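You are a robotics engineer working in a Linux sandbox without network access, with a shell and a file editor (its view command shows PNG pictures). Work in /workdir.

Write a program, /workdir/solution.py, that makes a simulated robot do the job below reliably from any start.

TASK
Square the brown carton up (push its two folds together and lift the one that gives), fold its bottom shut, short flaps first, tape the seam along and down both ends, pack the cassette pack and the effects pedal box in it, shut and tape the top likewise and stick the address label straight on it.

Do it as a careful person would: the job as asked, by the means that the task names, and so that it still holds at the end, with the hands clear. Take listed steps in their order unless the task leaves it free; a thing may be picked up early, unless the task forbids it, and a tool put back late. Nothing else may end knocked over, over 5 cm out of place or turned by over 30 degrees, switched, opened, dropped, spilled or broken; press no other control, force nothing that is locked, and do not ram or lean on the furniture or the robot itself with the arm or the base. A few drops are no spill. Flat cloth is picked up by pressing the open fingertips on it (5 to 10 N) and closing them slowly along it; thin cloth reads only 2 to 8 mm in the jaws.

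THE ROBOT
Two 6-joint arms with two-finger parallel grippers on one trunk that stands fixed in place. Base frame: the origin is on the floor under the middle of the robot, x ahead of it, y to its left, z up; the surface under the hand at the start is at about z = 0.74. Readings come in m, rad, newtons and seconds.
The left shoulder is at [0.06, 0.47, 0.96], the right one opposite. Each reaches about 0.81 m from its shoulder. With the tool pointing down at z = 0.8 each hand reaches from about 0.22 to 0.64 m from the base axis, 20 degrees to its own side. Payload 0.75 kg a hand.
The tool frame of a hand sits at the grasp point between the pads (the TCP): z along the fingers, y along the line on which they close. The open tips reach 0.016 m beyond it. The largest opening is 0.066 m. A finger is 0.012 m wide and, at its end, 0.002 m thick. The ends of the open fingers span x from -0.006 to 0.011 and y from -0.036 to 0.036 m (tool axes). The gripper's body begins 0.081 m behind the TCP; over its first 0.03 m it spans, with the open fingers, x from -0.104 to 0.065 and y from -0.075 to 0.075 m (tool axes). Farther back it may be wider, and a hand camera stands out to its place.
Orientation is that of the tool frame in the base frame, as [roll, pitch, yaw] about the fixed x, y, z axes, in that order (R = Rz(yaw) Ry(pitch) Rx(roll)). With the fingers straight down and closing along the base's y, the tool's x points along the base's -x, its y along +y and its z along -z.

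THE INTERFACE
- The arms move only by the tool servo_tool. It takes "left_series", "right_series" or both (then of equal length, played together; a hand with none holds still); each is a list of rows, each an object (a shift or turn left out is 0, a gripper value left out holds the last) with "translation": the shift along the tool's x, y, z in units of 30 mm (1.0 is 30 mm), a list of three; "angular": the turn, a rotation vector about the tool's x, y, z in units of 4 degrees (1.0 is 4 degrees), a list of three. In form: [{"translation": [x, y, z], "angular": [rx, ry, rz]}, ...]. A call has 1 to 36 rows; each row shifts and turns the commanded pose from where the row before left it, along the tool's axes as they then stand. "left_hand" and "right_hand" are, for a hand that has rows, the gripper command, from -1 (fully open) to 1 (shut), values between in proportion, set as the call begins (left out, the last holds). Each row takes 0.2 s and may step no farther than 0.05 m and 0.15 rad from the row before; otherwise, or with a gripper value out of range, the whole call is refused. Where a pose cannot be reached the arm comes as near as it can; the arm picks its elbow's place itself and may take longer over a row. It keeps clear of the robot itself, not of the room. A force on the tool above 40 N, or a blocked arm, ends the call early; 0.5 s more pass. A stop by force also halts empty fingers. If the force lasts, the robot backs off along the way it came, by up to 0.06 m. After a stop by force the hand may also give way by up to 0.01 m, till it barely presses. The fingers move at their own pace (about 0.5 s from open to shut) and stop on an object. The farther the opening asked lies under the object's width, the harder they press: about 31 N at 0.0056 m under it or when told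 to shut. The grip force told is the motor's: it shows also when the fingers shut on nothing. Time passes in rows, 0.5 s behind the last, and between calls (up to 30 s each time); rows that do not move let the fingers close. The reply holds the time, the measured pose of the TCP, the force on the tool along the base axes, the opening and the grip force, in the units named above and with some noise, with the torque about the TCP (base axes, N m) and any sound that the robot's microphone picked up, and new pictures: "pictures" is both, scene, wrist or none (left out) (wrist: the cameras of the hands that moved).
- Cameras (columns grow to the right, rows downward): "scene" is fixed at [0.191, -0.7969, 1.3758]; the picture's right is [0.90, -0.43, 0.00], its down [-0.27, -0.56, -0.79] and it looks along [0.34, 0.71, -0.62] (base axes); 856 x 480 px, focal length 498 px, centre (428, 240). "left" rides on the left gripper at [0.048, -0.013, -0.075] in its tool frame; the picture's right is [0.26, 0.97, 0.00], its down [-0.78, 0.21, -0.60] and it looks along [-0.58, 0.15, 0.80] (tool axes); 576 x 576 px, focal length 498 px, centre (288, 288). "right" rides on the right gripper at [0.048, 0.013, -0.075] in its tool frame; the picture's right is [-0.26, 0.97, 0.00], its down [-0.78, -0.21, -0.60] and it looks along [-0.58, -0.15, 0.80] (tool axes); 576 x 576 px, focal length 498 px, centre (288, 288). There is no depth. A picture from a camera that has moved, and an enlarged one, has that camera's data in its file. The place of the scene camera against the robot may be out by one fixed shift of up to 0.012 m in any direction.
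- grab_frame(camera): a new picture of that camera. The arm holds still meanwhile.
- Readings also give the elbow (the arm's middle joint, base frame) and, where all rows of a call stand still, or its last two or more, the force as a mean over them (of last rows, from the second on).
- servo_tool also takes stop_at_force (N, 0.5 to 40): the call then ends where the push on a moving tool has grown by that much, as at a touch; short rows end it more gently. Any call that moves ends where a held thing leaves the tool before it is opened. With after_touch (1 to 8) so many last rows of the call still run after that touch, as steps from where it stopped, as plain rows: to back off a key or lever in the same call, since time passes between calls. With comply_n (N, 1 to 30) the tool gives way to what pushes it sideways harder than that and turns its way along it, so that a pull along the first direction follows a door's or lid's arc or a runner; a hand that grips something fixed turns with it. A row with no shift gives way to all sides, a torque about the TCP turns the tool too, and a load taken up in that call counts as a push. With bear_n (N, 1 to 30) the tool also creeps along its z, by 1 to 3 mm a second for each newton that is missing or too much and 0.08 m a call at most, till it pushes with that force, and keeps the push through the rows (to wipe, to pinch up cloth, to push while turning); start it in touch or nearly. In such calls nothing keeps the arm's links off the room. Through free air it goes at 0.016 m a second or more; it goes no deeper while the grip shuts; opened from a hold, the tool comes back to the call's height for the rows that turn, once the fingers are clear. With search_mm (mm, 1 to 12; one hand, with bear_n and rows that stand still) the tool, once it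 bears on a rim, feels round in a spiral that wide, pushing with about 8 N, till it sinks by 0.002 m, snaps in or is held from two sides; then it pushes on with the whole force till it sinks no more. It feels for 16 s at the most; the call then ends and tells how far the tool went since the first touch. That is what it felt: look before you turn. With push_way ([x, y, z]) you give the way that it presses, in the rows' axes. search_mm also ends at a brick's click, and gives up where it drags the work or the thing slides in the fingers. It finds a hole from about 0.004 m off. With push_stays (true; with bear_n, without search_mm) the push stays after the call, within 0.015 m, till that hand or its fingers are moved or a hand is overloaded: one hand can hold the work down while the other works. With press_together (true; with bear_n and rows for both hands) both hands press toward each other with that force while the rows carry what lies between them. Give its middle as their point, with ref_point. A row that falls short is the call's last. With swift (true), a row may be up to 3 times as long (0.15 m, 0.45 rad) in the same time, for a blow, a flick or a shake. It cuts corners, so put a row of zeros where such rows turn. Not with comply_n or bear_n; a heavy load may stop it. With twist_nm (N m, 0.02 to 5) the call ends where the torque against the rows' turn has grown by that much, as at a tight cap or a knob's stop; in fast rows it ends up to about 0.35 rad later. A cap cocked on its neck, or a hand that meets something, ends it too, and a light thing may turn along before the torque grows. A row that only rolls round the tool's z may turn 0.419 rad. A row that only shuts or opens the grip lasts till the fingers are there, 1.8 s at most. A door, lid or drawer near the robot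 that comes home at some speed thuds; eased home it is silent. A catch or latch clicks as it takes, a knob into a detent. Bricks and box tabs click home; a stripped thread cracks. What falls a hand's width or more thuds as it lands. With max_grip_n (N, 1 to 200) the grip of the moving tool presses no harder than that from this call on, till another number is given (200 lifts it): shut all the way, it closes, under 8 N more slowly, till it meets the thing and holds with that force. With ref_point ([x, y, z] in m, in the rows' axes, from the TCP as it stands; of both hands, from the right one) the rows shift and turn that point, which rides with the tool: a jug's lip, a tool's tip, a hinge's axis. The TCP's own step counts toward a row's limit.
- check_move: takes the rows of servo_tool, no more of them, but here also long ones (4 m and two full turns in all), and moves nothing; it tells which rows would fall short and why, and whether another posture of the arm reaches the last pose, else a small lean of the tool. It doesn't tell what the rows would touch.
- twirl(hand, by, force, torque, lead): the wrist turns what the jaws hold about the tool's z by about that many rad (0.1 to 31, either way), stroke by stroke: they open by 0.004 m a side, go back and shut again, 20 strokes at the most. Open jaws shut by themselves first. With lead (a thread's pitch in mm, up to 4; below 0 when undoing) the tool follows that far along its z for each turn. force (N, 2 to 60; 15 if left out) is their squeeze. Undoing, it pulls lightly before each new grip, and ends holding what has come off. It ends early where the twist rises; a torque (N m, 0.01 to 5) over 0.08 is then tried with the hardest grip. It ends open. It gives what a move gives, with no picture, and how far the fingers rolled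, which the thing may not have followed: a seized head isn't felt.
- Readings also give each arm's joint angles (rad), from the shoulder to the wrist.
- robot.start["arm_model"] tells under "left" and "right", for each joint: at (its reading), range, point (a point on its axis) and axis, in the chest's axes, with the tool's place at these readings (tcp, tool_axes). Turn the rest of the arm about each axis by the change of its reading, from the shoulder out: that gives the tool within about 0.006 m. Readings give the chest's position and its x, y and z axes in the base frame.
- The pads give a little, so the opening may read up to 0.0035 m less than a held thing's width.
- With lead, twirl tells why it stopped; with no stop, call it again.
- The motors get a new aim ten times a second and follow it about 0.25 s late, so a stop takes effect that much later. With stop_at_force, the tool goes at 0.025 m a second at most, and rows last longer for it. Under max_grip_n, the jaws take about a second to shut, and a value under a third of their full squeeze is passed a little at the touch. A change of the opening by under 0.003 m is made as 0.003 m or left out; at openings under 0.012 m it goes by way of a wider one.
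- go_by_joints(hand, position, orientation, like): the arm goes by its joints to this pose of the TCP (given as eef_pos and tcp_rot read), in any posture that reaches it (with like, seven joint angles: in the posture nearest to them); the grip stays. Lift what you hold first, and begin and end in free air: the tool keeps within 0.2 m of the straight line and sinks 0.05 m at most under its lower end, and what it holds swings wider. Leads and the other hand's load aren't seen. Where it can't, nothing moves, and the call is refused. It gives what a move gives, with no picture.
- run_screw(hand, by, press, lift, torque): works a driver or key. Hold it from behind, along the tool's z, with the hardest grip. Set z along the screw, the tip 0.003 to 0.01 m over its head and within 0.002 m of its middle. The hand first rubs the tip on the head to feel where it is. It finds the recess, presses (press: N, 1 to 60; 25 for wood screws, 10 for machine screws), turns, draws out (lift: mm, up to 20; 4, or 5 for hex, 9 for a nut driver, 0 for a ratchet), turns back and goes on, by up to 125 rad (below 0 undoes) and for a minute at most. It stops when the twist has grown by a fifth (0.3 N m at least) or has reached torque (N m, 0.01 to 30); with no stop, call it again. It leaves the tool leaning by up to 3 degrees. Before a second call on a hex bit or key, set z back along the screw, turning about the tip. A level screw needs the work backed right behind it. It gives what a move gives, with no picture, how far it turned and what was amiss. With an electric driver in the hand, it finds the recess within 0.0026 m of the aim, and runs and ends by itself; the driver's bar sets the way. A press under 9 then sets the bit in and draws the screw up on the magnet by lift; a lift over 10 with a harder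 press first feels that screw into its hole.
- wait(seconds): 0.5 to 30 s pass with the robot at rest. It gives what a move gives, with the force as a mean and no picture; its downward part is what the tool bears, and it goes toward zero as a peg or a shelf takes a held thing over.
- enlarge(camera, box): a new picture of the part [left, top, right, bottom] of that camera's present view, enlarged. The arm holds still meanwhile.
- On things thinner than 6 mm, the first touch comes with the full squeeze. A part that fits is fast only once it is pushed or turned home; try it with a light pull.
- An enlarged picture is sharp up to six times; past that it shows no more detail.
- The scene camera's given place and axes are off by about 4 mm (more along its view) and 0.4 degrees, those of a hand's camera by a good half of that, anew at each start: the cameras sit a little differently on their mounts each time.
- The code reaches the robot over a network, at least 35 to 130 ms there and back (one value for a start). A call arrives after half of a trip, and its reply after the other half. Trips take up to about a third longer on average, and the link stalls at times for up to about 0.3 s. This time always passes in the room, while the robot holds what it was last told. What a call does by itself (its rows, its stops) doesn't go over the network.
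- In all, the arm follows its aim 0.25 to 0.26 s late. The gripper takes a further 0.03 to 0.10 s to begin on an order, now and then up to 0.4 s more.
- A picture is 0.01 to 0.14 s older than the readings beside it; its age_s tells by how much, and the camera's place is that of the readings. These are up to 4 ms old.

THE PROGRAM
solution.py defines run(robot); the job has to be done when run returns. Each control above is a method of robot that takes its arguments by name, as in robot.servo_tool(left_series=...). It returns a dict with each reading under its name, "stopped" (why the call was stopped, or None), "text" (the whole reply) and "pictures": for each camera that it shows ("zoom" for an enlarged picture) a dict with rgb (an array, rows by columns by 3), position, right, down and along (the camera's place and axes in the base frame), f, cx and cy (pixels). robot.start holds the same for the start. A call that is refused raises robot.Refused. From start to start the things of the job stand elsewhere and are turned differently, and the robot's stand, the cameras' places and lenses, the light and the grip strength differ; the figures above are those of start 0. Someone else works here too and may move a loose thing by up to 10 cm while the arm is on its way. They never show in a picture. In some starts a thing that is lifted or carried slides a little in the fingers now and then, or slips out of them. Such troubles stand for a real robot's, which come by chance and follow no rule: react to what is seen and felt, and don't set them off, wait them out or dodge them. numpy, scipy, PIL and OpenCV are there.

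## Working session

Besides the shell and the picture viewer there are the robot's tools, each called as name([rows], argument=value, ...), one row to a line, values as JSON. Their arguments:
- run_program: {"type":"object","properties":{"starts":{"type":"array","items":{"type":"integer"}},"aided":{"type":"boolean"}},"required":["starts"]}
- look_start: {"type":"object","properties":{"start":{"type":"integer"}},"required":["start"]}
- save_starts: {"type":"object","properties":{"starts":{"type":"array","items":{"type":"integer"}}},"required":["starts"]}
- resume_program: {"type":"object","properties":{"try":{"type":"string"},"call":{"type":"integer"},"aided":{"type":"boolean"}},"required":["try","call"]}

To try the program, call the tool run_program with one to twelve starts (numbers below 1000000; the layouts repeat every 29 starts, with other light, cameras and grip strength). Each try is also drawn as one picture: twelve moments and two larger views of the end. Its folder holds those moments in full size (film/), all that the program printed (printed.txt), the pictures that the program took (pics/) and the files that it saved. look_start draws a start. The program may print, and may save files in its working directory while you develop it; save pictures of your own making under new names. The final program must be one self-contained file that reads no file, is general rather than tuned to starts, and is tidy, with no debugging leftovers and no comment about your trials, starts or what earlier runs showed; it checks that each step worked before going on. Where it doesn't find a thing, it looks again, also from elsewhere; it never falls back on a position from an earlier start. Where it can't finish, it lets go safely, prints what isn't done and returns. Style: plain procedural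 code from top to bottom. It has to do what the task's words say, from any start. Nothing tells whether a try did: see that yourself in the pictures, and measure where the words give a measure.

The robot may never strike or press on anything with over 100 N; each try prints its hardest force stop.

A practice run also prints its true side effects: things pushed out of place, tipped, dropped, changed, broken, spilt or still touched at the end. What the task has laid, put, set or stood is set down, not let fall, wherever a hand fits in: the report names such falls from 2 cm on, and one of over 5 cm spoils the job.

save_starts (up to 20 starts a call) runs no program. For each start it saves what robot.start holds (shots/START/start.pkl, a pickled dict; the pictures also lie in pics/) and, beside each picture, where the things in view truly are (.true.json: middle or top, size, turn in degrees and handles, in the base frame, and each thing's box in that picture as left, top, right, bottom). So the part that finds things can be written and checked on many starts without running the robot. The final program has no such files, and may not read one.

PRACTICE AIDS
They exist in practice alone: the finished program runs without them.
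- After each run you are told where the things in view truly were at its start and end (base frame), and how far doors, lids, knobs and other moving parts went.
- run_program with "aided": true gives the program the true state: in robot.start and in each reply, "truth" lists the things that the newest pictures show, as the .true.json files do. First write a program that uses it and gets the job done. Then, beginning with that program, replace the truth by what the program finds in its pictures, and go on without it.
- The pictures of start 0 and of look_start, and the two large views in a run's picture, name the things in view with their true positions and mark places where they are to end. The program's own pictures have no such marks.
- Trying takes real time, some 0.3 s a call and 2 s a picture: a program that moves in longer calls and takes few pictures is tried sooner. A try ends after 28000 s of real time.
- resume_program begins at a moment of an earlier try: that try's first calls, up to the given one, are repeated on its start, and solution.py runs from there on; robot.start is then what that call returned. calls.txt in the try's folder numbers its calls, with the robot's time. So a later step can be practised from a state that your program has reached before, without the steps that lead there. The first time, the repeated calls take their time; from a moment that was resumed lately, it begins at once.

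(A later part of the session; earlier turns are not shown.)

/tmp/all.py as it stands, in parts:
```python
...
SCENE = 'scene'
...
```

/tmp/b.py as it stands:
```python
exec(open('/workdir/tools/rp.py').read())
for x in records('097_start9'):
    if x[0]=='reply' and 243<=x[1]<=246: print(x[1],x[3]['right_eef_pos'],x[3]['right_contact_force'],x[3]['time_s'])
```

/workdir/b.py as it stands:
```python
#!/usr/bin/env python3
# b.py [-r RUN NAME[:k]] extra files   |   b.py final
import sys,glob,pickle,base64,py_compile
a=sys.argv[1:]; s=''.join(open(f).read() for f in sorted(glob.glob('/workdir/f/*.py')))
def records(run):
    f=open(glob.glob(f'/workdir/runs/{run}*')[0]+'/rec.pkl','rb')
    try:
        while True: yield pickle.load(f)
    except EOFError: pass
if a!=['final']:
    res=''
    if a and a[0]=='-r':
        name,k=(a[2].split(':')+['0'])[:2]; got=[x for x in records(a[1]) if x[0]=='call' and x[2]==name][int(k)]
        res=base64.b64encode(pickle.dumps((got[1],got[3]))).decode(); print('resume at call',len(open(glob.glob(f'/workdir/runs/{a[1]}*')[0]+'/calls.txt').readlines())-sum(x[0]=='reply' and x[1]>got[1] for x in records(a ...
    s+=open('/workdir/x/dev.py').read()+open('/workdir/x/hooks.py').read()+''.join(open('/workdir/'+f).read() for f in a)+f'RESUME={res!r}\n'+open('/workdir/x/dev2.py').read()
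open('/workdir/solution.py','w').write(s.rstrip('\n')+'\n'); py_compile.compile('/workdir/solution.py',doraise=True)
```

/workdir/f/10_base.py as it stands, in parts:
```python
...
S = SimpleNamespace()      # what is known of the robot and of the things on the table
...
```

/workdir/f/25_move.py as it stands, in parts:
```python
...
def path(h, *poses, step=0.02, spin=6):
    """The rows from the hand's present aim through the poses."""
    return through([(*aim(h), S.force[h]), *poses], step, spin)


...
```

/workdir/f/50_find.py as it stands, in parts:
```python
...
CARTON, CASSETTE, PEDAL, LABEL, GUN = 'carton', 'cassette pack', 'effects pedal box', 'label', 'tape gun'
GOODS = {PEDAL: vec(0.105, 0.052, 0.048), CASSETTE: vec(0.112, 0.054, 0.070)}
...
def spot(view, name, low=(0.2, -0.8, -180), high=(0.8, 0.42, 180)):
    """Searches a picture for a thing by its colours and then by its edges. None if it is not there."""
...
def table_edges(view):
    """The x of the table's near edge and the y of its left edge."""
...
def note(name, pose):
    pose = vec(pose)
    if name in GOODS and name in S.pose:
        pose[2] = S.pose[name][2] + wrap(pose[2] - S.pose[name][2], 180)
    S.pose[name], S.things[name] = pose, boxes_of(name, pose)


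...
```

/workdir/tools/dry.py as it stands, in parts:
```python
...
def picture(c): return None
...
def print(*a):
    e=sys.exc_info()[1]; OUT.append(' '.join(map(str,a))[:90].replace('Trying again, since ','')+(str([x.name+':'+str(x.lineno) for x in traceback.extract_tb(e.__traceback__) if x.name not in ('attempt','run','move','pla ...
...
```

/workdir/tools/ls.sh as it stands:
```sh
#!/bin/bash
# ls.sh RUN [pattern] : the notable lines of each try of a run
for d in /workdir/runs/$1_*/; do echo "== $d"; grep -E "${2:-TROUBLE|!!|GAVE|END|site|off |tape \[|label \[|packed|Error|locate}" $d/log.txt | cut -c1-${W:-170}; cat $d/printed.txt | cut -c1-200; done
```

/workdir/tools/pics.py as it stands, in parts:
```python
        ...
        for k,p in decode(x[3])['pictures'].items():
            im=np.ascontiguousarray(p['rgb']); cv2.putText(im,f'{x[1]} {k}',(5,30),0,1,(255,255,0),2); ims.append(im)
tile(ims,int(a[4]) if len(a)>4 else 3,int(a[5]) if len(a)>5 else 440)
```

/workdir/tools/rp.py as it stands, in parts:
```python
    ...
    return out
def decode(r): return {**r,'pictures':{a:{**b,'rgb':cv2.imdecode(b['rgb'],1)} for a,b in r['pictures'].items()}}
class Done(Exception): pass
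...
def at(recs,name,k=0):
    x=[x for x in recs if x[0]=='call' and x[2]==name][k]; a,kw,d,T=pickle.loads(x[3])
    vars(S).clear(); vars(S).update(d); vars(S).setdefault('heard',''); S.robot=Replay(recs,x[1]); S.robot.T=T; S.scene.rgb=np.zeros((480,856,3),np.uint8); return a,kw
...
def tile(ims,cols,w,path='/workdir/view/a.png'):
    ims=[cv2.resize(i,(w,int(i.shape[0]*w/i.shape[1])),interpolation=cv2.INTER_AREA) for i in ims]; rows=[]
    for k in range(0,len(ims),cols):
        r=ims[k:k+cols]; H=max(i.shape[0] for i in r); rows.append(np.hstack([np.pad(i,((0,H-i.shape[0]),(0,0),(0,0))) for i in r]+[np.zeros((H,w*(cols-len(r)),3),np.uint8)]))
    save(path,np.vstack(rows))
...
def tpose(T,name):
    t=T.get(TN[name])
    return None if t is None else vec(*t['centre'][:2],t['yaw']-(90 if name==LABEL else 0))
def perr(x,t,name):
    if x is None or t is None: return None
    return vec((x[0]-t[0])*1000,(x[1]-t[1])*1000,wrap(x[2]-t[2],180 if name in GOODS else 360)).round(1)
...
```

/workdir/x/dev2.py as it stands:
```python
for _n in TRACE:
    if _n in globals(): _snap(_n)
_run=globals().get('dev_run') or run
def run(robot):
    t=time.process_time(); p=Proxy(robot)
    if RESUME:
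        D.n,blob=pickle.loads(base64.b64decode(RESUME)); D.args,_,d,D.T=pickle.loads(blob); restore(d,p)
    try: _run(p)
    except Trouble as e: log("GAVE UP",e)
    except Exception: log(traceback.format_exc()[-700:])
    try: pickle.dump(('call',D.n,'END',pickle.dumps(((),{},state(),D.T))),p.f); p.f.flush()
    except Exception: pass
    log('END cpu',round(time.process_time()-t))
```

View /workdir/view/a.png

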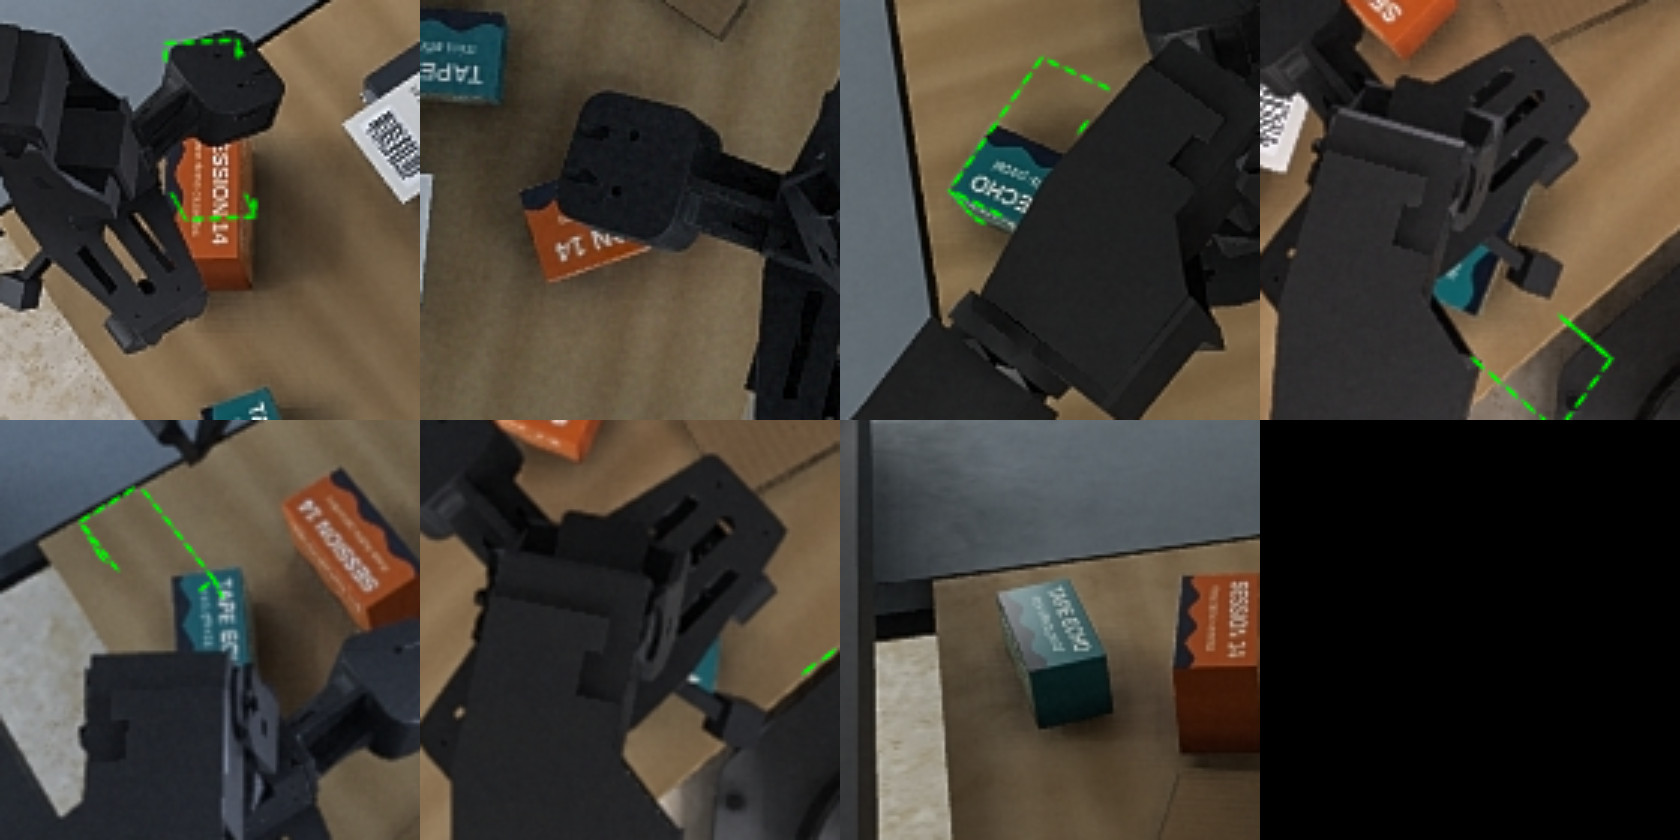

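```bash
cd /workdir; cat > /tmp/a.py <<'E'
exec(open('/workdir/tools/rp.py').read())
for run in sorted(os.path.basename(p) for p in glob.glob('/workdir/runs/12[036]_*')):
    recs=records(run)
    at(recs,'survey',0); view=picture(SCENE); S.near_edge,S.left_edge=table_edges(view); out=[]
    x=spot(view,GUN)
    if x is not None: note(GUN,x)
    for name in GOODS:
        x=spot(view,name); out.append(perr(x,tpose(S.robot.T,name),name))
    print(run,*out)
E
python3 /tmp/a.py; ./b.py; mkdir -p bak/09; cp f/*.py bak/09/
```

```text
120_start33 [-0.9 -2.2 -0.6] [-1.8 -4.9 -0.7]
120_start35 [1.7 3.  1.6] [0.9 3.7 0.2]
120_start37 [-4.9  2.7 -0.8] [-5.2  2.1 -0.1]
120_start39 [ 3.4 -1.3  0.1] [ 4.8 -0.  -0.6]
120_start40 [ 2.2 -2.3  0.3] [ 2.1 -0.7  0.7]
120_start41 [-2.2 -3.3 -0.8] [-3.7 -4.   0.4]
123_start40 [ 2.5  0.2 -0.1] [ 2.9 -0.4  0.3]
123_start43 [1.4 4.8 1.8] [ 3.7  6.8 -0.3]
123_start44 [-4.6 -0.7 -0.7] [-3.2 -0.9 -0.3]
123_start46 [ 1.6 -2.3 -1.1] [ 1.3 -3.6 -0.7]
126_start47 [-1.2 -0.8 -1.4] [ 0.1 -1.3 -0.7]
126_start48 [0.4 2.9 0.6] [ 0.9  3.1 -0.2]
126_start50 [8.1 2.7 1.2] [7.4 0.8 0.4]
126_start51 [3.  3.2 0.9] [ 0.9  3.7 -1.7]
126_start52 [ 1.7 -4.   0.5] [-0.  -3.2  0.3]
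126_start53 [-2.1  1.4  3. ] [-0.4  1.1  1.8]
```

run_program(starts=[53,54,55,56,57,67], aided=true)

```text
start 53: the program ran to its end; ended at 1660 s after 970 calls; force stops 0; side effects: none; picture: runs/127_start53/film.png
truly, at the start (base frame, m): brown carton middle [0.444, -0.12, 0.742], turned -110.0 degrees; cassette pack middle [0.402, 0.09, 0.775], turned -102.0 degrees; brown carton inside top [0.402, -0.105, 0.818], turned -110.0 degrees; effects pedal box middle [0.295, 0.147, 0.764], turned -82.0 degrees; address label middle [0.52, 0.14, 0.815], turned -90.0 degrees; label feeder middle [0.546, 0.14, 0.777], turned -90.0 degrees; brown carton back bottom flap middle [0.309, -0.231, 0.751], turned to 0.0 degrees (shut 90.0, open 0.0); brown carton front bottom flap middle [0.36, -0.09, 0.742], turned to 0.0 degrees (shut 90.0, open 0.0); brown carton left bottom flap middle [0.374, -0.063, 0.748], turned to 0.0 degrees (shut 90.0, open 0.0); brown carton right bottom flap middle [0.303, -0.261, 0.744], turned to -0.0 degrees (shut 90.0, open 0.0); brown carton back wall middle [0.393, -0.261, 0.751], turned to 178.0 degrees (shut 90.0, open 0.0); brown carton left wall middle [0.454, -0.092, 0.748], turned to 2.0 degrees (shut 90.0, open 0.0); brown carton right wall middle [0.383, -0.29, 0.744], turned to 2.0 degrees (shut 90.0, open 0.0); brown carton back top flap middle [0.477, -0.291, 0.751], turned to 0.0 degrees (shut 90.0, open 0.0); brown carton left top flap middle [0.534, -0.12, 0.748], turned to 0.0 degrees (shut 90.0, open 0.0); brown carton front top flap middle [0.527, -0.15, 0.742], turned to 0.0 degrees (shut 90.0, open 0.0)
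truly, at the end (base frame, m): brown carton middle [0.384, -0.219, 0.792], turned 130.0 degrees; address label middle [0.42, -0.19, 0.845], turned -140.0 degrees; label feeder middle [0.546, 0.14, 0.777], turned -90.0 degrees
truly, parts that move: brown carton back bottom flap turns from 90 (shut) to 0 (open) degrees: 0 at the start, -0.1 to 90.3 on the way, 90 at the end; brown carton front bottom flap turns from 90 (shut) to 0 (open) degrees: 0 at the start, -1.8 to 90.4 on the way, 90 at the end; brown carton left bottom flap turns from 90 (shut) to 0 (open) degrees: 0 at the start, 0 to 110.7 on the way, 89.7 at the end; brown carton right bottom flap turns from 90 (shut) to 0 (open) degrees: -0 at the start, -0 to 165.4 on the way, 97.5 at the end; brown carton back wall turns from 90 (shut) to 0 (open) degrees: 178 at the start, 47.6 to 178 on the way, 90.5 at the end; brown carton left wall turns from 90 (shut) to 0 (open) degrees: 2 at the start, 2 to 132.4 on the way, 89.5 at the end; brown carton right wall turns from 90 (shut) to 0 (open) degrees: 2 at the start, 2 to 132.4 on the way, 89.5 at the end; brown carton back top flap turns from 90 (shut) to 0 (open) degrees: 0 at the start, -0.3 to 90.4 on the way, 90.2 at the end
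Trying again, since the tape does not lie along the seam and down both ends.
Trying again, since a finger came down on the cassette pack.
The carton is packed, taped and labelled.

start 54: the program ran to its end; ended at 1326 s after 793 calls; force stops 0; side effects: none; picture: runs/127_start54/film.png
truly, at the start (base frame, m): cassette pack middle [0.599, -0.038, 0.775], turned -5.0 degrees; brown carton inside top [0.536, -0.197, 0.818], turned -120.0 degrees; effects pedal box middle [0.486, 0.102, 0.764], turned 112.0 degrees; address label middle [0.584, 0.134, 0.815], turned -95.0 degrees; brown carton back bottom flap middle [0.423, -0.305, 0.751], turned to 0.0 degrees (shut 90.0, open 0.0); brown carton front bottom flap middle [0.498, -0.175, 0.742], turned to 0.0 degrees (shut 90.0, open 0.0); brown carton back wall middle [0.5, -0.349, 0.751], turned to 178.0 degrees (shut 90.0, open 0.0); brown carton left bottom flap middle [0.516, -0.151, 0.748], turned to 0.0 degrees (shut 90.0, open 0.0); brown carton left wall middle [0.59, -0.193, 0.748], turned to 2.0 degrees (shut 90.0, open 0.0); brown carton back top flap middle [0.577, -0.393, 0.751], turned to 0.0 degrees (shut 90.0, open 0.0); brown carton front top flap middle [0.652, -0.263, 0.742], turned to 0.0 degrees (shut 90.0, open 0.0); brown carton left top flap middle [0.663, -0.235, 0.748], turned to 0.0 degrees (shut 90.0, open 0.0); label feeder middle [0.61, 0.131, 0.777], turned -95.0 degrees
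truly, at the end (base frame, m): brown carton middle [0.379, -0.218, 0.792], turned 133.0 degrees; address label middle [0.412, -0.186, 0.845], turned -137.0 degrees; red tape gun middle [0.592, -0.657, 0.769], turned 22.0 degrees
truly, parts that move: brown carton back bottom flap turns from 90 (shut) to 0 (open) degrees: 0 at the start, 0 to 90.4 on the way, 90 at the end; brown carton front bottom flap turns from 90 (shut) to 0 (open) degrees: 0 at the start, -0.2 to 90.3 on the way, 90 at the end; brown carton back wall turns from 90 (shut) to 0 (open) degrees: 178 at the start, 47.3 to 178 on the way, 90.8 at the end; brown carton left bottom flap turns from 90 (shut) to 0 (open) degrees: 0 at the start, 0 to 107.9 on the way, 89.7 at the end; brown carton left wall turns from 90 (shut) to 0 (open) degrees: 2 at the start, 2 to 132.7 on the way, 89.2 at the end; brown carton back top flap turns from 90 (shut) to 0 (open) degrees: 0 at the start, -0.4 to 90.4 on the way, 90.2 at the end; brown carton front top flap turns from 90 (shut) to 0 (open) degrees: 0 at the start, -0.6 to 90.4 on the way, 90.2 at the end; brown carton left top flap turns from 90 (shut) to 0 (open) degrees: 0 at the start, 0 to 106.3 on the way, 89.9 at the end
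The carton is packed, taped and labelled.

start 55: the program ran to its end; ended at 1392 s after 806 calls; force stops 0; side effects: none; picture: runs/127_start55/film.png
truly, at the start (base frame, m): brown carton middle [0.471, -0.112, 0.742], turned -90.0 degrees; cassette pack middle [0.429, 0.07, 0.775], turned 122.0 degrees; brown carton inside top [0.426, -0.112, 0.818], turned -90.0 degrees; effects pedal box middle [0.403, 0.22, 0.764], turned -88.0 degrees; address label middle [0.635, 0.23, 0.815], turned -64.0 degrees; brown carton left bottom flap middle [0.386, -0.082, 0.748], turned to 0.0 degrees (shut 90.0, open 0.0); brown carton front bottom flap middle [0.382, -0.112, 0.742], turned to 0.0 degrees (shut 90.0, open 0.0); brown carton left wall middle [0.471, -0.082, 0.748], turned to 2.0 degrees (shut 90.0, open 0.0); brown carton back bottom flap middle [0.382, -0.262, 0.751], turned to 0.0 degrees (shut 90.0, open 0.0); brown carton left top flap middle [0.556, -0.082, 0.748], turned to 0.0 degrees (shut 90.0, open 0.0); brown carton back wall middle [0.47, -0.262, 0.751], turned to 178.0 degrees (shut 90.0, open 0.0); brown carton front top flap middle [0.56, -0.112, 0.742], turned to 0.0 degrees (shut 90.0, open 0.0); label feeder middle [0.658, 0.241, 0.777], turned -64.0 degrees
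truly, at the end (base frame, m): brown carton middle [0.381, -0.223, 0.792], turned 132.0 degrees; address label middle [0.411, -0.197, 0.845], turned -138.0 degrees; red tape gun middle [0.627, -0.571, 0.769], turned 26.0 degrees; label feeder middle [0.658, 0.241, 0.777], turned -64.0 degrees
truly, parts that move: brown carton left bottom flap turns from 90 (shut) to 0 (open) degrees: 0 at the start, 0 to 105.1 on the way, 89.7 at the end; brown carton front bottom flap turns from 90 (shut) to 0 (open) degrees: 0 at the start, -0.4 to 90.4 on the way, 90 at the end; brown carton left wall turns from 90 (shut) to 0 (open) degrees: 2 at the start, 2 to 133 on the way, 89.2 at the end; brown carton back bottom flap turns from 90 (shut) to 0 (open) degrees: 0 at the start, 0 to 90.4 on the way, 90 at the end; brown carton left top flap turns from 90 (shut) to 0 (open) degrees: 0 at the start, -0.5 to 103.7 on the way, 89.9 at the end; brown carton back wall turns from 90 (shut) to 0 (open) degrees: 178 at the start, 47 to 178 on the way, 90.8 at the end; brown carton front top flap turns from 90 (shut) to 0 (open) degrees: 0 at the start, -0.4 to 90.4 on the way, 90.3 at the end; brown carton back top flap turns from 90 (shut) to 0 (open) degrees: 0 at the start, -1.3 to 90.3 on the way, 90.2 at the end
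The carton is packed, taped and labelled.

start 56: the program ran to its end; ended at 1334 s after 823 calls; force stops 0; side effects: none; picture: runs/127_start56/film.png
truly, at the start (base frame, m): brown carton middle [0.474, -0.115, 0.742], turned -100.0 degrees; cassette pack middle [0.506, 0.063, 0.775], turned 27.0 degrees; brown carton inside top [0.43, -0.107, 0.818], turned -100.0 degrees; effects pedal box middle [0.347, 0.105, 0.764], turned 43.0 degrees; address label middle [0.573, 0.218, 0.815], turned -105.0 degrees; brown carton front bottom flap middle [0.387, -0.099, 0.742], turned to 0.0 degrees (shut 90.0, open 0.0); brown carton left bottom flap middle [0.396, -0.07, 0.748], turned to 0.0 degrees (shut 90.0, open 0.0); brown carton back bottom flap middle [0.361, -0.247, 0.751], turned to 0.0 degrees (shut 90.0, open 0.0); brown carton left wall middle [0.479, -0.085, 0.748], turned to 2.0 degrees (shut 90.0, open 0.0); brown carton back wall middle [0.448, -0.262, 0.751], turned to 178.0 degrees (shut 90.0, open 0.0); brown carton left top flap middle [0.563, -0.1, 0.748], turned to 0.0 degrees (shut 90.0, open 0.0); brown carton front top flap middle [0.562, -0.13, 0.742], turned to 0.0 degrees (shut 90.0, open 0.0); brown carton back top flap middle [0.536, -0.278, 0.751], turned to 0.0 degrees (shut 90.0, open 0.0); label feeder middle [0.598, 0.211, 0.777], turned -105.0 degrees
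truly, at the end (base frame, m): brown carton middle [0.381, -0.223, 0.792], turned 133.0 degrees; address label middle [0.413, -0.194, 0.845], turned -137.0 degrees; red tape gun middle [0.482, -0.544, 0.769], turned 9.0 degrees; brown carton left top flap middle [0.483, -0.221, 0.839], turned to 89.9 degrees (shut 90.0, open 0.0); brown carton front top flap middle [0.409, -0.197, 0.843], turned to 90.2 degrees (shut 90.0, open 0.0); brown carton left wall middle [0.509, -0.249, 0.792], turned to 89.3 degrees (shut 90.0, open 0.0); brown carton back top flap middle [0.465, -0.143, 0.843], turned to 90.2 degrees (shut 90.0, open 0.0); brown carton right top flap middle [0.39, -0.119, 0.832], turned to 100.6 degrees (shut 90.0, open 0.0); brown carton back wall middle [0.493, -0.118, 0.792], turned to 90.7 degrees (shut 90.0, open 0.0)
truly, parts that move: brown carton front bottom flap turns from 90 (shut) to 0 (open) degrees: 0 at the start, 0 to 90.4 on the way, 90 at the end; brown carton left bottom flap turns from 90 (shut) to 0 (open) degrees: 0 at the start, 0 to 109.3 on the way, 89.7 at the end; brown carton back bottom flap turns from 90 (shut) to 0 (open) degrees: 0 at the start, -0.4 to 90.3 on the way, 90 at the end; brown carton left wall turns from 90 (shut) to 0 (open) degrees: 2 at the start, 2 to 132.6 on the way, 89.3 at the end; brown carton back wall turns from 90 (shut) to 0 (open) degrees: 178 at the start, 47.4 to 178 on the way, 90.7 at the end; brown carton left top flap turns from 90 (shut) to 0 (open) degrees: 0 at the start, 0 to 107.8 on the way, 89.9 at the end; brown carton front top flap turns from 90 (shut) to 0 (open) degrees: 0 at the start, 0 to 90.3 on the way, 90.2 at the end; brown carton back top flap turns from 90 (shut) to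 0 (open) degrees: 0 at the start, -1.5 to 90.4 on the way, 90.2 at the end
The carton is packed, taped and labelled.

start 57: the program ran to its end; ended at 1382 s after 849 calls; force stops 1, the hardest at 40 N; side effects: none; picture: runs/127_start57/film.png
truly, at the start (base frame, m): cassette pack middle [0.552, -0.004, 0.775], turned 3.0 degrees; brown carton inside top [0.291, -0.081, 0.818], turned -74.0 degrees; effects pedal box middle [0.357, 0.142, 0.764], turned -9.0 degrees; address label middle [0.528, 0.163, 0.815], turned -96.0 degrees; brown carton back wall middle [0.376, -0.213, 0.751], turned to 178.0 degrees (shut 90.0, open 0.0); brown carton back bottom flap middle [0.29, -0.237, 0.751], turned to 0.0 degrees (shut 90.0, open 0.0); brown carton left wall middle [0.326, -0.04, 0.748], turned to 2.0 degrees (shut 90.0, open 0.0); brown carton front bottom flap middle [0.249, -0.093, 0.742], turned to 0.0 degrees (shut 90.0, open 0.0); brown carton left bottom flap middle [0.244, -0.063, 0.748], turned to 0.0 degrees (shut 90.0, open 0.0); brown carton back top flap middle [0.461, -0.188, 0.751], turned to 0.0 degrees (shut 90.0, open 0.0); brown carton front top flap middle [0.42, -0.044, 0.742], turned to 0.0 degrees (shut 90.0, open 0.0); brown carton left top flap middle [0.407, -0.016, 0.748], turned to 0.0 degrees (shut 90.0, open 0.0); label feeder middle [0.554, 0.16, 0.777], turned -96.0 degrees
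truly, at the end (base frame, m): brown carton middle [0.388, -0.226, 0.792], turned 133.0 degrees; address label middle [0.417, -0.198, 0.845], turned -137.0 degrees; red tape gun middle [0.492, -0.572, 0.769], turned -6.0 degrees; label feeder middle [0.554, 0.16, 0.777], turned -96.0 degrees
truly, parts that move: brown carton back wall turns from 90 (shut) to 0 (open) degrees: 178 at the start, 48.2 to 178 on the way, 90.7 at the end; brown carton back bottom flap turns from 90 (shut) to 0 (open) degrees: 0 at the start, -1 to 90.3 on the way, 90 at the end; brown carton left wall turns from 90 (shut) to 0 (open) degrees: 2 at the start, 2 to 131.8 on the way, 89.3 at the end; brown carton front bottom flap turns from 90 (shut) to 0 (open) degrees: 0 at the start, -0.4 to 90.4 on the way, 90 at the end; brown carton left bottom flap turns from 90 (shut) to 0 (open) degrees: 0 at the start, 0 to 106.7 on the way, 89.7 at the end; brown carton back top flap turns from 90 (shut) to 0 (open) degrees: 0 at the start, -0.2 to 90.3 on the way, 90.2 at the end; brown carton front top flap turns from 90 (shut) to 0 (open) degrees: 0 at the start, -0.6 to 90.3 on the way, 90.2 at the end; brown carton left top flap turns from 90 (shut) to 0 (open) degrees: 0 at the start, 0 to 105.6 on the way, 89.9 at the end
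Trying again, since a hand met something.
The carton is packed, taped and labelled.

start 67: the program ran to its end; ended at 1380 s after 819 calls; force stops 0; side effects: none; picture: runs/127_start67/film.png
truly, at the start (base frame, m): brown carton middle [0.49, -0.055, 0.742], turned -90.0 degrees; cassette pack middle [0.548, 0.108, 0.775], turned 164.0 degrees; brown carton inside top [0.445, -0.055, 0.818], turned -90.0 degrees; effects pedal box middle [0.387, 0.18, 0.764], turned -94.0 degrees; address label middle [0.62, 0.24, 0.815], turned -90.0 degrees; brown carton left bottom flap middle [0.405, -0.025, 0.748], turned to 0.0 degrees (shut 90.0, open 0.0); brown carton front bottom flap middle [0.401, -0.055, 0.742], turned to 0.0 degrees (shut 90.0, open 0.0); brown carton back bottom flap middle [0.401, -0.205, 0.751], turned to 0.0 degrees (shut 90.0, open 0.0); brown carton left wall middle [0.49, -0.025, 0.748], turned to 2.0 degrees (shut 90.0, open 0.0); brown carton back wall middle [0.49, -0.205, 0.751], turned to 178.0 degrees (shut 90.0, open 0.0); label feeder middle [0.646, 0.24, 0.777], turned -90.0 degrees
truly, at the end (base frame, m): brown carton middle [0.384, -0.229, 0.792], turned 132.0 degrees; address label middle [0.416, -0.203, 0.845], turned -138.0 degrees; red tape gun middle [0.53, -0.488, 0.769], turned 10.0 degrees; brown carton left top flap middle [0.486, -0.228, 0.839], turned to 89.9 degrees (shut 90.0, open 0.0); brown carton front top flap middle [0.412, -0.203, 0.843], turned to 90.2 degrees (shut 90.0, open 0.0); brown carton left wall middle [0.512, -0.256, 0.792], turned to 89.2 degrees (shut 90.0, open 0.0); label feeder middle [0.646, 0.24, 0.777], turned -90.0 degrees
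truly, parts that move: brown carton left bottom flap turns from 90 (shut) to 0 (open) degrees: 0 at the start, 0 to 106 on the way, 89.7 at the end; brown carton front bottom flap turns from 90 (shut) to 0 (open) degrees: 0 at the start, -0.4 to 90.3 on the way, 90 at the end; brown carton back bottom flap turns from 90 (shut) to 0 (open) degrees: 0 at the start, -1.5 to 90.4 on the way, 90 at the end; brown carton left wall turns from 90 (shut) to 0 (open) degrees: 2 at the start, 2 to 131.6 on the way, 89.2 at the end; brown carton back wall turns from 90 (shut) to 0 (open) degrees: 178 at the start, 48.4 to 178 on the way, 90.8 at the end; brown carton back top flap turns from 90 (shut) to 0 (open) degrees: 0 at the start, -1.5 to 90.3 on the way, 90.2 at the end; brown carton front top flap turns from 90 (shut) to 0 (open) degrees: 0 at the start, -2 to 90.3 on the way, 90.2 at the end; brown carton left top flap turns from 90 (shut) to 0 (open) degrees: 0 at the start, 0 to 104.7 on the way, 89.9 at the end
The carton is packed, taped and labelled.
```

```bash
cd /workdir; tools/ls.sh 127 "TROUBLE|!!.*(force|reach|block|crack|thud)|GAVE|END|tape \[|label \[|Error"
```

```text
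== /workdir/runs/127_start53/
[472]        tape [1.  1.  0.4]
[472]   TROUBLE the tape does not lie along the seam and down both ends ['tape_seam:2418']
[485]        tape [1.  1.  0.5]
[577]        tape [1.  1.  0.6]
[688]    TROUBLE a finger came down on the cassette pack ['pick:1922']
[923]        tape [1. 1. 1.]
[924]       see label [  0.519   0.144 179.811] err [-0.7  4.3 -0.2] q0.56
[929]       see label [  0.519   0.143 180.039] err [-1.   3.1  0. ] q0.52
[970]        label [ -3.328 -30.918   0.496]
[970] END cpu 218
Trying again, since the tape does not lie along the seam and down both ends.
Trying again, since a finger came down on the cassette pack.
The carton is packed, taped and labelled.
== /workdir/runs/127_start54/
[446]        tape [1. 1. 1.]
[745]        tape [1. 1. 1.]
[746]       see label [  0.593   0.129 174.885] err [ 9.1 -4.7 -0.1] q0.62
[751]       see label [  0.594   0.129 174.526] err [ 9.9 -4.9 -0.5] q0.56
[793]        label [  0.631 -30.118   0.938]
[793] END cpu 169
The carton is packed, taped and labelled.
== /workdir/runs/127_start55/
[424]        tape [1. 1. 1.]
[756]        tape [1. 1. 1.]
[757]       see label [   0.636    0.228 -154.45 ] err [ 1.1 -2.2 -0.4] q0.59
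[762]       see label [   0.636    0.228 -154.399] err [ 0.9 -2.4 -0.4] q0.56
[806]        label [ -1.993 -37.954  -0.611]
[806] END cpu 153
The carton is packed, taped and labelled.
== /workdir/runs/127_start56/
[442]        tape [1. 1. 1.]
[778]        tape [1. 1. 1.]
[779]       see label [  0.579   0.218 164.997] err [ 6.2 -0.1 -0. ] q0.64
[784]       see label [  0.579   0.218 164.599] err [ 5.8 -0.  -0.4] q0.46
[823]        label [ -0.871 -34.947   0.437]
[823] END cpu 160
The carton is packed, taped and labelled.
== /workdir/runs/127_start57/
[443]        tape [1. 1. 1.]
[770]   !! servo_tool stopped in row 1 (right hand): the force on the tool passed its limit 
[770]     TROUBLE a hand met something ['set_down:1954', 'lower:1944', 'move:413', 'play:2660', 'play:396', 'was_stopped:362']
[801]        tape [1. 1. 1.]
[802]       see label [  0.526   0.167 173.914] err [-2.   4.  -0.1] q0.66
[807]       see label [  0.525   0.167 174.231] err [-3.4  4.3  0.2] q0.55
[849]        label [  0.842 -37.327  -0.626]
[849] END cpu 168
Trying again, since a hand met something.
The carton is packed, taped and labelled.
== /workdir/runs/127_start67/
[421]        tape [1. 1. 1.]
[770]        tape [1. 1. 1.]
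[771]       see label [  0.62    0.242 179.704] err [-0.2  2.2 -0.3] q0.64
[776]       see label [  0.619   0.242 180.191] err [-1.1  2.5  0.2] q0.47
[819]        label [ -3.927 -35.465  -0.112]
[819] END cpu 158
The carton is packed, taped and labelled.
```

```bash
cd /workdir; python3 - <<'E'
exec(open('/workdir/tools/rp.py').read())
ims=[]
for x in records('127_start53'):
    n=x[1]
    if x[0]=='reply' and x[3]['pictures'] and n in (472,485,577,923):
        for k,p in decode(x[3])['pictures'].items():
            im=np.ascontiguousarray(p['rgb']); im=(255*(im/255.)**0.7).astype('u1'); cv2.putText(im,f'{x[1]} {k}',(5,30),0,1,(255,255,0),2); ims.append(im)
tile(ims,2,856)
E
awk -F'[][]' '($2>=410 && $2<=424) || ($2>=520 && $2<=536) || ($2>=676 && $2<=700)' runs/127_start53/verbose.txt | cut -c1-150; echo; awk -F'[][]' '($2>=755 && $2<=786)' runs/127_start57/verbose.txt | cut -c1-150
```

```text
[410]       gun psi 50.1 [123.  34. 138.] q0.24 err [1. 2. 2.]
[410]   > run_tape
[411]     run_tape 2363 l [ 0.409 -0.12   0.935] lag [-0.  -4.3 -0.2] F [  0.   0. -18.] [ 2. -6. 19.] w 50.0
[412]     roll 2334 r [ 0.623 -0.375  0.992] lag [-1.2  0.5  2.2] F [0. 0. 0.] [12. -2. -4.] w 21.8
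[412]    > feel right 0.025
[413]     feel 439 r [ 0.616 -0.368  0.994] lag [ 1.2 -3.5 -2.9] F [-3.  4.  0.] [13. -4. -4.] w 22.0
[414]     feel 439 r [ 0.615 -0.367  0.993] lag [ 1.  -2.  -2.5] F [-3.  4.  0.] [13. -5. -3.] w 22.4
[415]     feel 439 r [ 0.612 -0.365  0.993] lag [ 2.  -2.1 -2.5] F [-3.  4.  0.] [14. -6. -4.] w 22.6
[416]     feel 439 r [ 0.611 -0.363  0.994] lag [ 1.7 -2.2 -3.5] F [-3.  4.  0.] [14. -5. -4.] w 23.0
[417]     feel 439 r [ 0.61  -0.361  0.994] lag [ 0.8 -1.7 -3.5] F [-3.  4.  0.] [13. -5. -4.] w 23.2
[418]     feel 446 r [ 0.609 -0.36   0.994] lag [-0.3 -0.6 -3.2] F [-3.  4.  0.] [14. -6. -3.] w 23.2
[418]       feel right [-8.2 10.1  0. ] lag [-0.3 -0.6 -3.2]
[419]   !! servo_tool  heard: rip
[420]     roll 2334 r [ 0.514 -0.239  1.123] lag [-1.3  0.2  2.1] F [0. 0. 0.] [ 7.  3. -1.] w 21.8
[420]    > feel right 0.025
[421]   !! servo_tool  heard: rip
[421]     feel 439 r [ 0.511 -0.24   1.123] lag [-2.6  0.4 -5.8] F [ 0.  0. -7.] [5. 3. 9.] w 21.8
[422]     feel 446 r [ 0.509 -0.241  1.123] lag [1.6 2.7 0.2] F [ 0.  0. -7.] [-4. -2. -4.] w 21.8
[422]       feel right [0.  0.  5.8] lag [1.6 2.7 0.2]
[423]   !! servo_tool  heard: rip, rip, rip, rip
[423]     roll 2334 r [ 0.422 -0.13   1.12 ] lag [ 2.4 -0.9  1. ] F [-1.  1. -7.] [-4. -6. -0.] w 21.8
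[424]     run_tape 2374 l [ 0.373 -0.078  0.964] lag [-1.1  0.5  0.9] F [0. 0. 0.] [ 4. -9. -1.] w 50.0
[520]     roll 2334 r [ 0.624 -0.375  0.995] lag [-0.4 -0.8 -0.6] F [0. 0. 0.] [12. -1. -3.] w 21.8
[520]    > feel right 0.025
[521]     feel 439 r [ 0.618 -0.369  0.995] lag [ 2.2 -2.4 -3.9] F [-3.  4.  0.] [14. -4. -5.] w 22.0
[522]     feel 439 r [ 0.616 -0.367  0.996] lag [ 1.6 -1.6 -4.8] F [-3.  4.  0.] [13. -5. -3.] w 22.4
[523]     feel 439 r [ 0.615 -0.366  0.996] lag [ 1.3 -0.9 -4.6] F [-3.  4.  0.] [13. -5. -3.] w 22.4
[524]     feel 446 r [ 0.614 -0.365  0.995] lag [ 1.3 -0.8 -4.2] F [-3.  4.  0.] [13. -5. -3.] w 22.6
[524]       feel right [-4.4  5.4  0. ] lag [ 1.3 -0.8 -4.2]
[525]   !! servo_tool  heard: rip
[526]     roll 2334 r [ 0.516 -0.242  1.125] lag [ 0.4 -0.2  2. ] F [0. 0. 0.] [ 8.  4. -0.] w 21.8
[526]    > feel right 0.025
[527]   !! servo_tool  heard: rip
[527]     feel 439 r [ 0.514 -0.243  1.123] lag [ 0.6  0.1 -4.7] F [ 0.  0. -7.] [5. 2. 6.] w 21.8
[528]     feel 446 r [ 0.513 -0.243  1.123] lag [ 4.1  1.9 -0.1] F [ 0.  0. -7.] [-3. -2. -3.] w 21.8
[528]       feel right [0.  0.  4.7] lag [ 4.1  1.9 -0.1]
[529]   !! servo_tool  heard: rip, rip, rip
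[529]     roll 2334 r [ 0.428 -0.134  1.12 ] lag [ 0.9 -0.8  0.7] F [-1.  1. -7.] [-3. -6.  0.] w 21.8
[530]     run_tape 2374 l [ 0.374 -0.077  0.966] lag [-1.5 -0.1 -1.2] F [0. 0. 0.] [ 4. -8.  0.] w 49.8
[531]     approach 539 l [ 0.373 -0.077  0.967] lag [-0.4  0.3 -1.8] F [0. 0. 0.] [ 3. -7. -0.] w 0.0
[532]   !! go_by_joints  heard: rip
[534]     run_tape 2376 l [ 0.453 -0.096  0.938] lag [ 1.1  0.2 -1. ] F [0. 0. 0.] [-7.  9.  1.] w 0.0
[535]     run_tape 2377 l [ 0.453 -0.095  0.934] lag [ 1.4 -0.5 -6.2] F [  0.   0. -22.] [ 3. -3. 26.] w 0.0
[536]   !! servo_tool  heard: rip, rip, rip, rip
[676]       see cassette [   0.556   -0.713 -151.23 ] err [ 3.   1.8 -0.2] q0.28
[676]   > slide_to
[676]   > bring_near cassette pack
[676]   > pick right cassette pack 0.066 0.0525
[677]     approach 539 r [ 0.323 -0.503  1.027] lag [0.5 0.1 0.1] F [0. 0. 0.] [ 4. -2.  1.] w 65.8
[679]    > look_again cassette pack right
[681]       see cassette [   0.549   -0.708 -149.816] err [ 48.7 -12.2   0.2] q0.52
[682]     pick 1916 r [ 0.566 -0.698  0.85 ] lag [-0.3 -0.2 -2. ] F [0. 0. 0.] [ 2. -2.  2.] w 65.8
[683]     settle 466 r [ 0.566 -0.698  0.85 ] lag [-0.  -0.4 -1.5] F [0. 0. 0.] [ 2. -2.  1.] w 65.8
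[684]     settle 473 r [ 0.566 -0.698  0.846] lag [ 0.1 -0.3  1.7] F [0. 0. 0.] [-6.  4.  1.] w 65.8
[685]     settle 473 r [ 0.567 -0.699  0.85 ] lag [-1.3  0.5 -2.5] F [0. 0. 0.] [-0.  2. -3.] w 65.8
[686]     settle 473 r [ 0.567 -0.699  0.849] lag [-0.8  1.  -1.4] F [0. 0. 0.] [ 8. -4. -0.] w 65.8
[687]     pick 1919 r [ 0.568 -0.701  0.829] lag [-2.1  2.6 -9.4] F [0. 0. 0.] [-2.  1.  9.] w 66.0
[688]     pick 1921 r [ 0.567 -0.701  0.875] lag [-0.7  2.6  1.3] F [0. 0. 0.] [-2.  0. -3.] w 65.8
[688]    TROUBLE a finger came down on the cassette pack ['pick:1922']
[688]  > let_go
[689]     let_go 1996 l [0.397 0.47  1.05 ] lag [-0.5  0.1 -1.5] F [0. 0. 0.] [-1. -0. -4.] w 65.8
[690]     let_go 1996 r [ 0.567 -0.701  0.875] lag [-0.4  0.3  0.3] F [0. 0. 0.] [-7.  5.  1.] w 65.8
[692]  > check_table
[693]   > look_at_carton
[694]       carton [ 0.452 -0.148] [129.   1.   1.  -0.   1.  -0.] q0.30 err [1. 5.] -0 z0.792 tilt90 lwNone fNone lNone bNone rNone
[694]  > pack cassette pack
[694]   > look_again cassette pack
[695]    > locate cassette pack
[699]     view_from 1191 r [ 0.335 -0.561  1.036] lag [-0.5  0.2  0.1] F [0. 0. 0.] [ 4. -4.  0.] w 65.8
[700]       see cassette [   0.504   -0.693 -150.473] err [2.8 2.3 0.5] q0.26
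[700]   > slide_to
[700]   > bring_near cassette pack
[700]   > pick right cassette pack 0.066 0.0525

[758]    > see_gun
[760]       gun psi 52.2 [125.  36. 144.] q0.17 err [2. 3. 2.]
[760]    > set_down right
[761]     haul 1935 r [ 0.441 -0.582  0.797] lag [2.6 2.9 2.3] F [0. 0. 0.] [-2. -0. -9.] w 21.7
[762]     set_down 1952 r [ 0.443 -0.581  0.781] lag [0.1 0.4 2.6] F [0. 0. 0.] [-2.  1. -1.] w 21.7
[763]     settle 466 r [ 0.443 -0.582  0.78 ] lag [-0.3  0.8  3.5] F [0. 0. 0.] [-3.  0.  1.] w 21.7
[764]     settle 473 r [ 0.443 -0.578  0.783] lag [-0.5 -1.7  0.4] F [0. 0. 0.] [  3.  -2. -11.] w 21.7
[765]     settle 473 r [ 0.443 -0.578  0.784] lag [ 0.4 -0.7  1.1] F [0. 0. 0.] [  2.  -0. -10.] w 21.7
[766]     lower 1944 r [ 0.442 -0.578  0.776] lag [ 0.3 -2.7 -0.6] F [0. 0. 0.] [-3.  2.  0.] w 21.7
[767]     lower 1944 r [ 0.442 -0.579  0.771] lag [ 0.5 -0.8  0.1] F [0. 0. 0.] [-4.  2. -0.] w 21.7
[768]     lower 1944 r [ 0.442 -0.578  0.765] lag [ 0.5 -1.6  0.6] F [0. 0. 0.] [-3.  1.  1.] w 21.7
[769]     lower 1944 r [ 0.442 -0.579  0.764] lag [ 0.7 -0.2 -2.8] F [0. 0. 0.] [-10.   3.  18.] w 21.7
[770]   !! servo_tool stopped in row 1 (right hand): the force on the tool passed its limit 
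[770]     lower 1944 r [ 0.442 -0.58   0.764] lag [0. 0. 0.] F [0. 0. 0.] [-3.  3. 17.] w 21.7
[770]     TROUBLE a hand met something ['set_down:1954', 'lower:1944', 'move:413', 'play:2660', 'play:396', 'was_stopped:362']
[770]  > let_go
[771]     let_go 1996 l [0.395 0.47  1.042] lag [0. 0. 0.] F [0. 0. 0.] [0. 1. 0.] w 0.0
[772]     let_go 1996 r [ 0.442 -0.579  0.764] lag [-0.3 -1.4  0. ] F [0. 0. 0.] [-1.  3. 11.] w 21.7
[772]   > set_down right
[773]     haul 1935 r [ 0.439 -0.579  0.79 ] lag [ 3.1 -1.3 13.5] F [0. 0. 0.] [-1.  1. -9.] w 21.7
[774]     set_down 1952 r [ 0.438 -0.58   0.776] lag [ 4.2 -0.4 11.7] F [0. 0. 0.] [-3.  1.  0.] w 21.7
[775]     settle 466 r [ 0.439 -0.58   0.776] lag [ 4.1  0.1 11.9] F [0. 0. 0.] [-1.  1.  1.] w 21.7
[776]     settle 473 r [ 0.441 -0.58   0.778] lag [ 2.  -0.5  8.2] F [0. 0. 0.] [-0.  0. -6.] w 21.7
[777]     settle 473 r [ 0.443 -0.579  0.781] lag [ 0.1 -0.9  4.4] F [0. 0. 0.] [ -1.  -1. -10.] w 21.7
[778]     settle 473 r [ 0.443 -0.579  0.785] lag [ 0.1 -1.  -0.7] F [0. 0. 0.] [  3.   0. -10.] w 21.7
[779]     lower 1944 r [ 0.442 -0.58   0.777] lag [ 0.7 -0.8 -2.2] F [0. 0. 0.] [-3.  2.  0.] w 21.7
[780]     lower 1944 r [ 0.443 -0.58   0.772] lag [-0.1 -0.7 -1.8] F [0. 0. 0.] [-3.  1.  0.] w 21.7
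[781]     lower 1944 r [ 0.442 -0.579  0.767] lag [ 0.3 -1.5 -2.1] F [0. 0. 0.] [-2.  2.  1.] w 21.7
[782]     lower 1944 r [ 0.443 -0.58   0.764] lag [ 0.2  0.1 -3.1] F [0. 0. 0.] [-3.  2.  0.] w 21.7
[783]     lower 1944 r [ 0.443 -0.581  0.764] lag [-0.1  0.9 -7.6] F [0. 0. 0.] [-12.   5.  25.] w 21.7
[784]     set_down 1959 r [ 0.444 -0.582  0.768] lag [-1.1  1.9 -3.7] F [0. 0. 0.] [ 2. -1. -6.] w 49.9
[785]     set_down 1960 r [ 0.444 -0.58   0.836] lag [-1.   0.3 -1.9] F [0. 0. 0.] [ 3. -2. -4.] w 49.9
[785]    > look_again tape gun right
```

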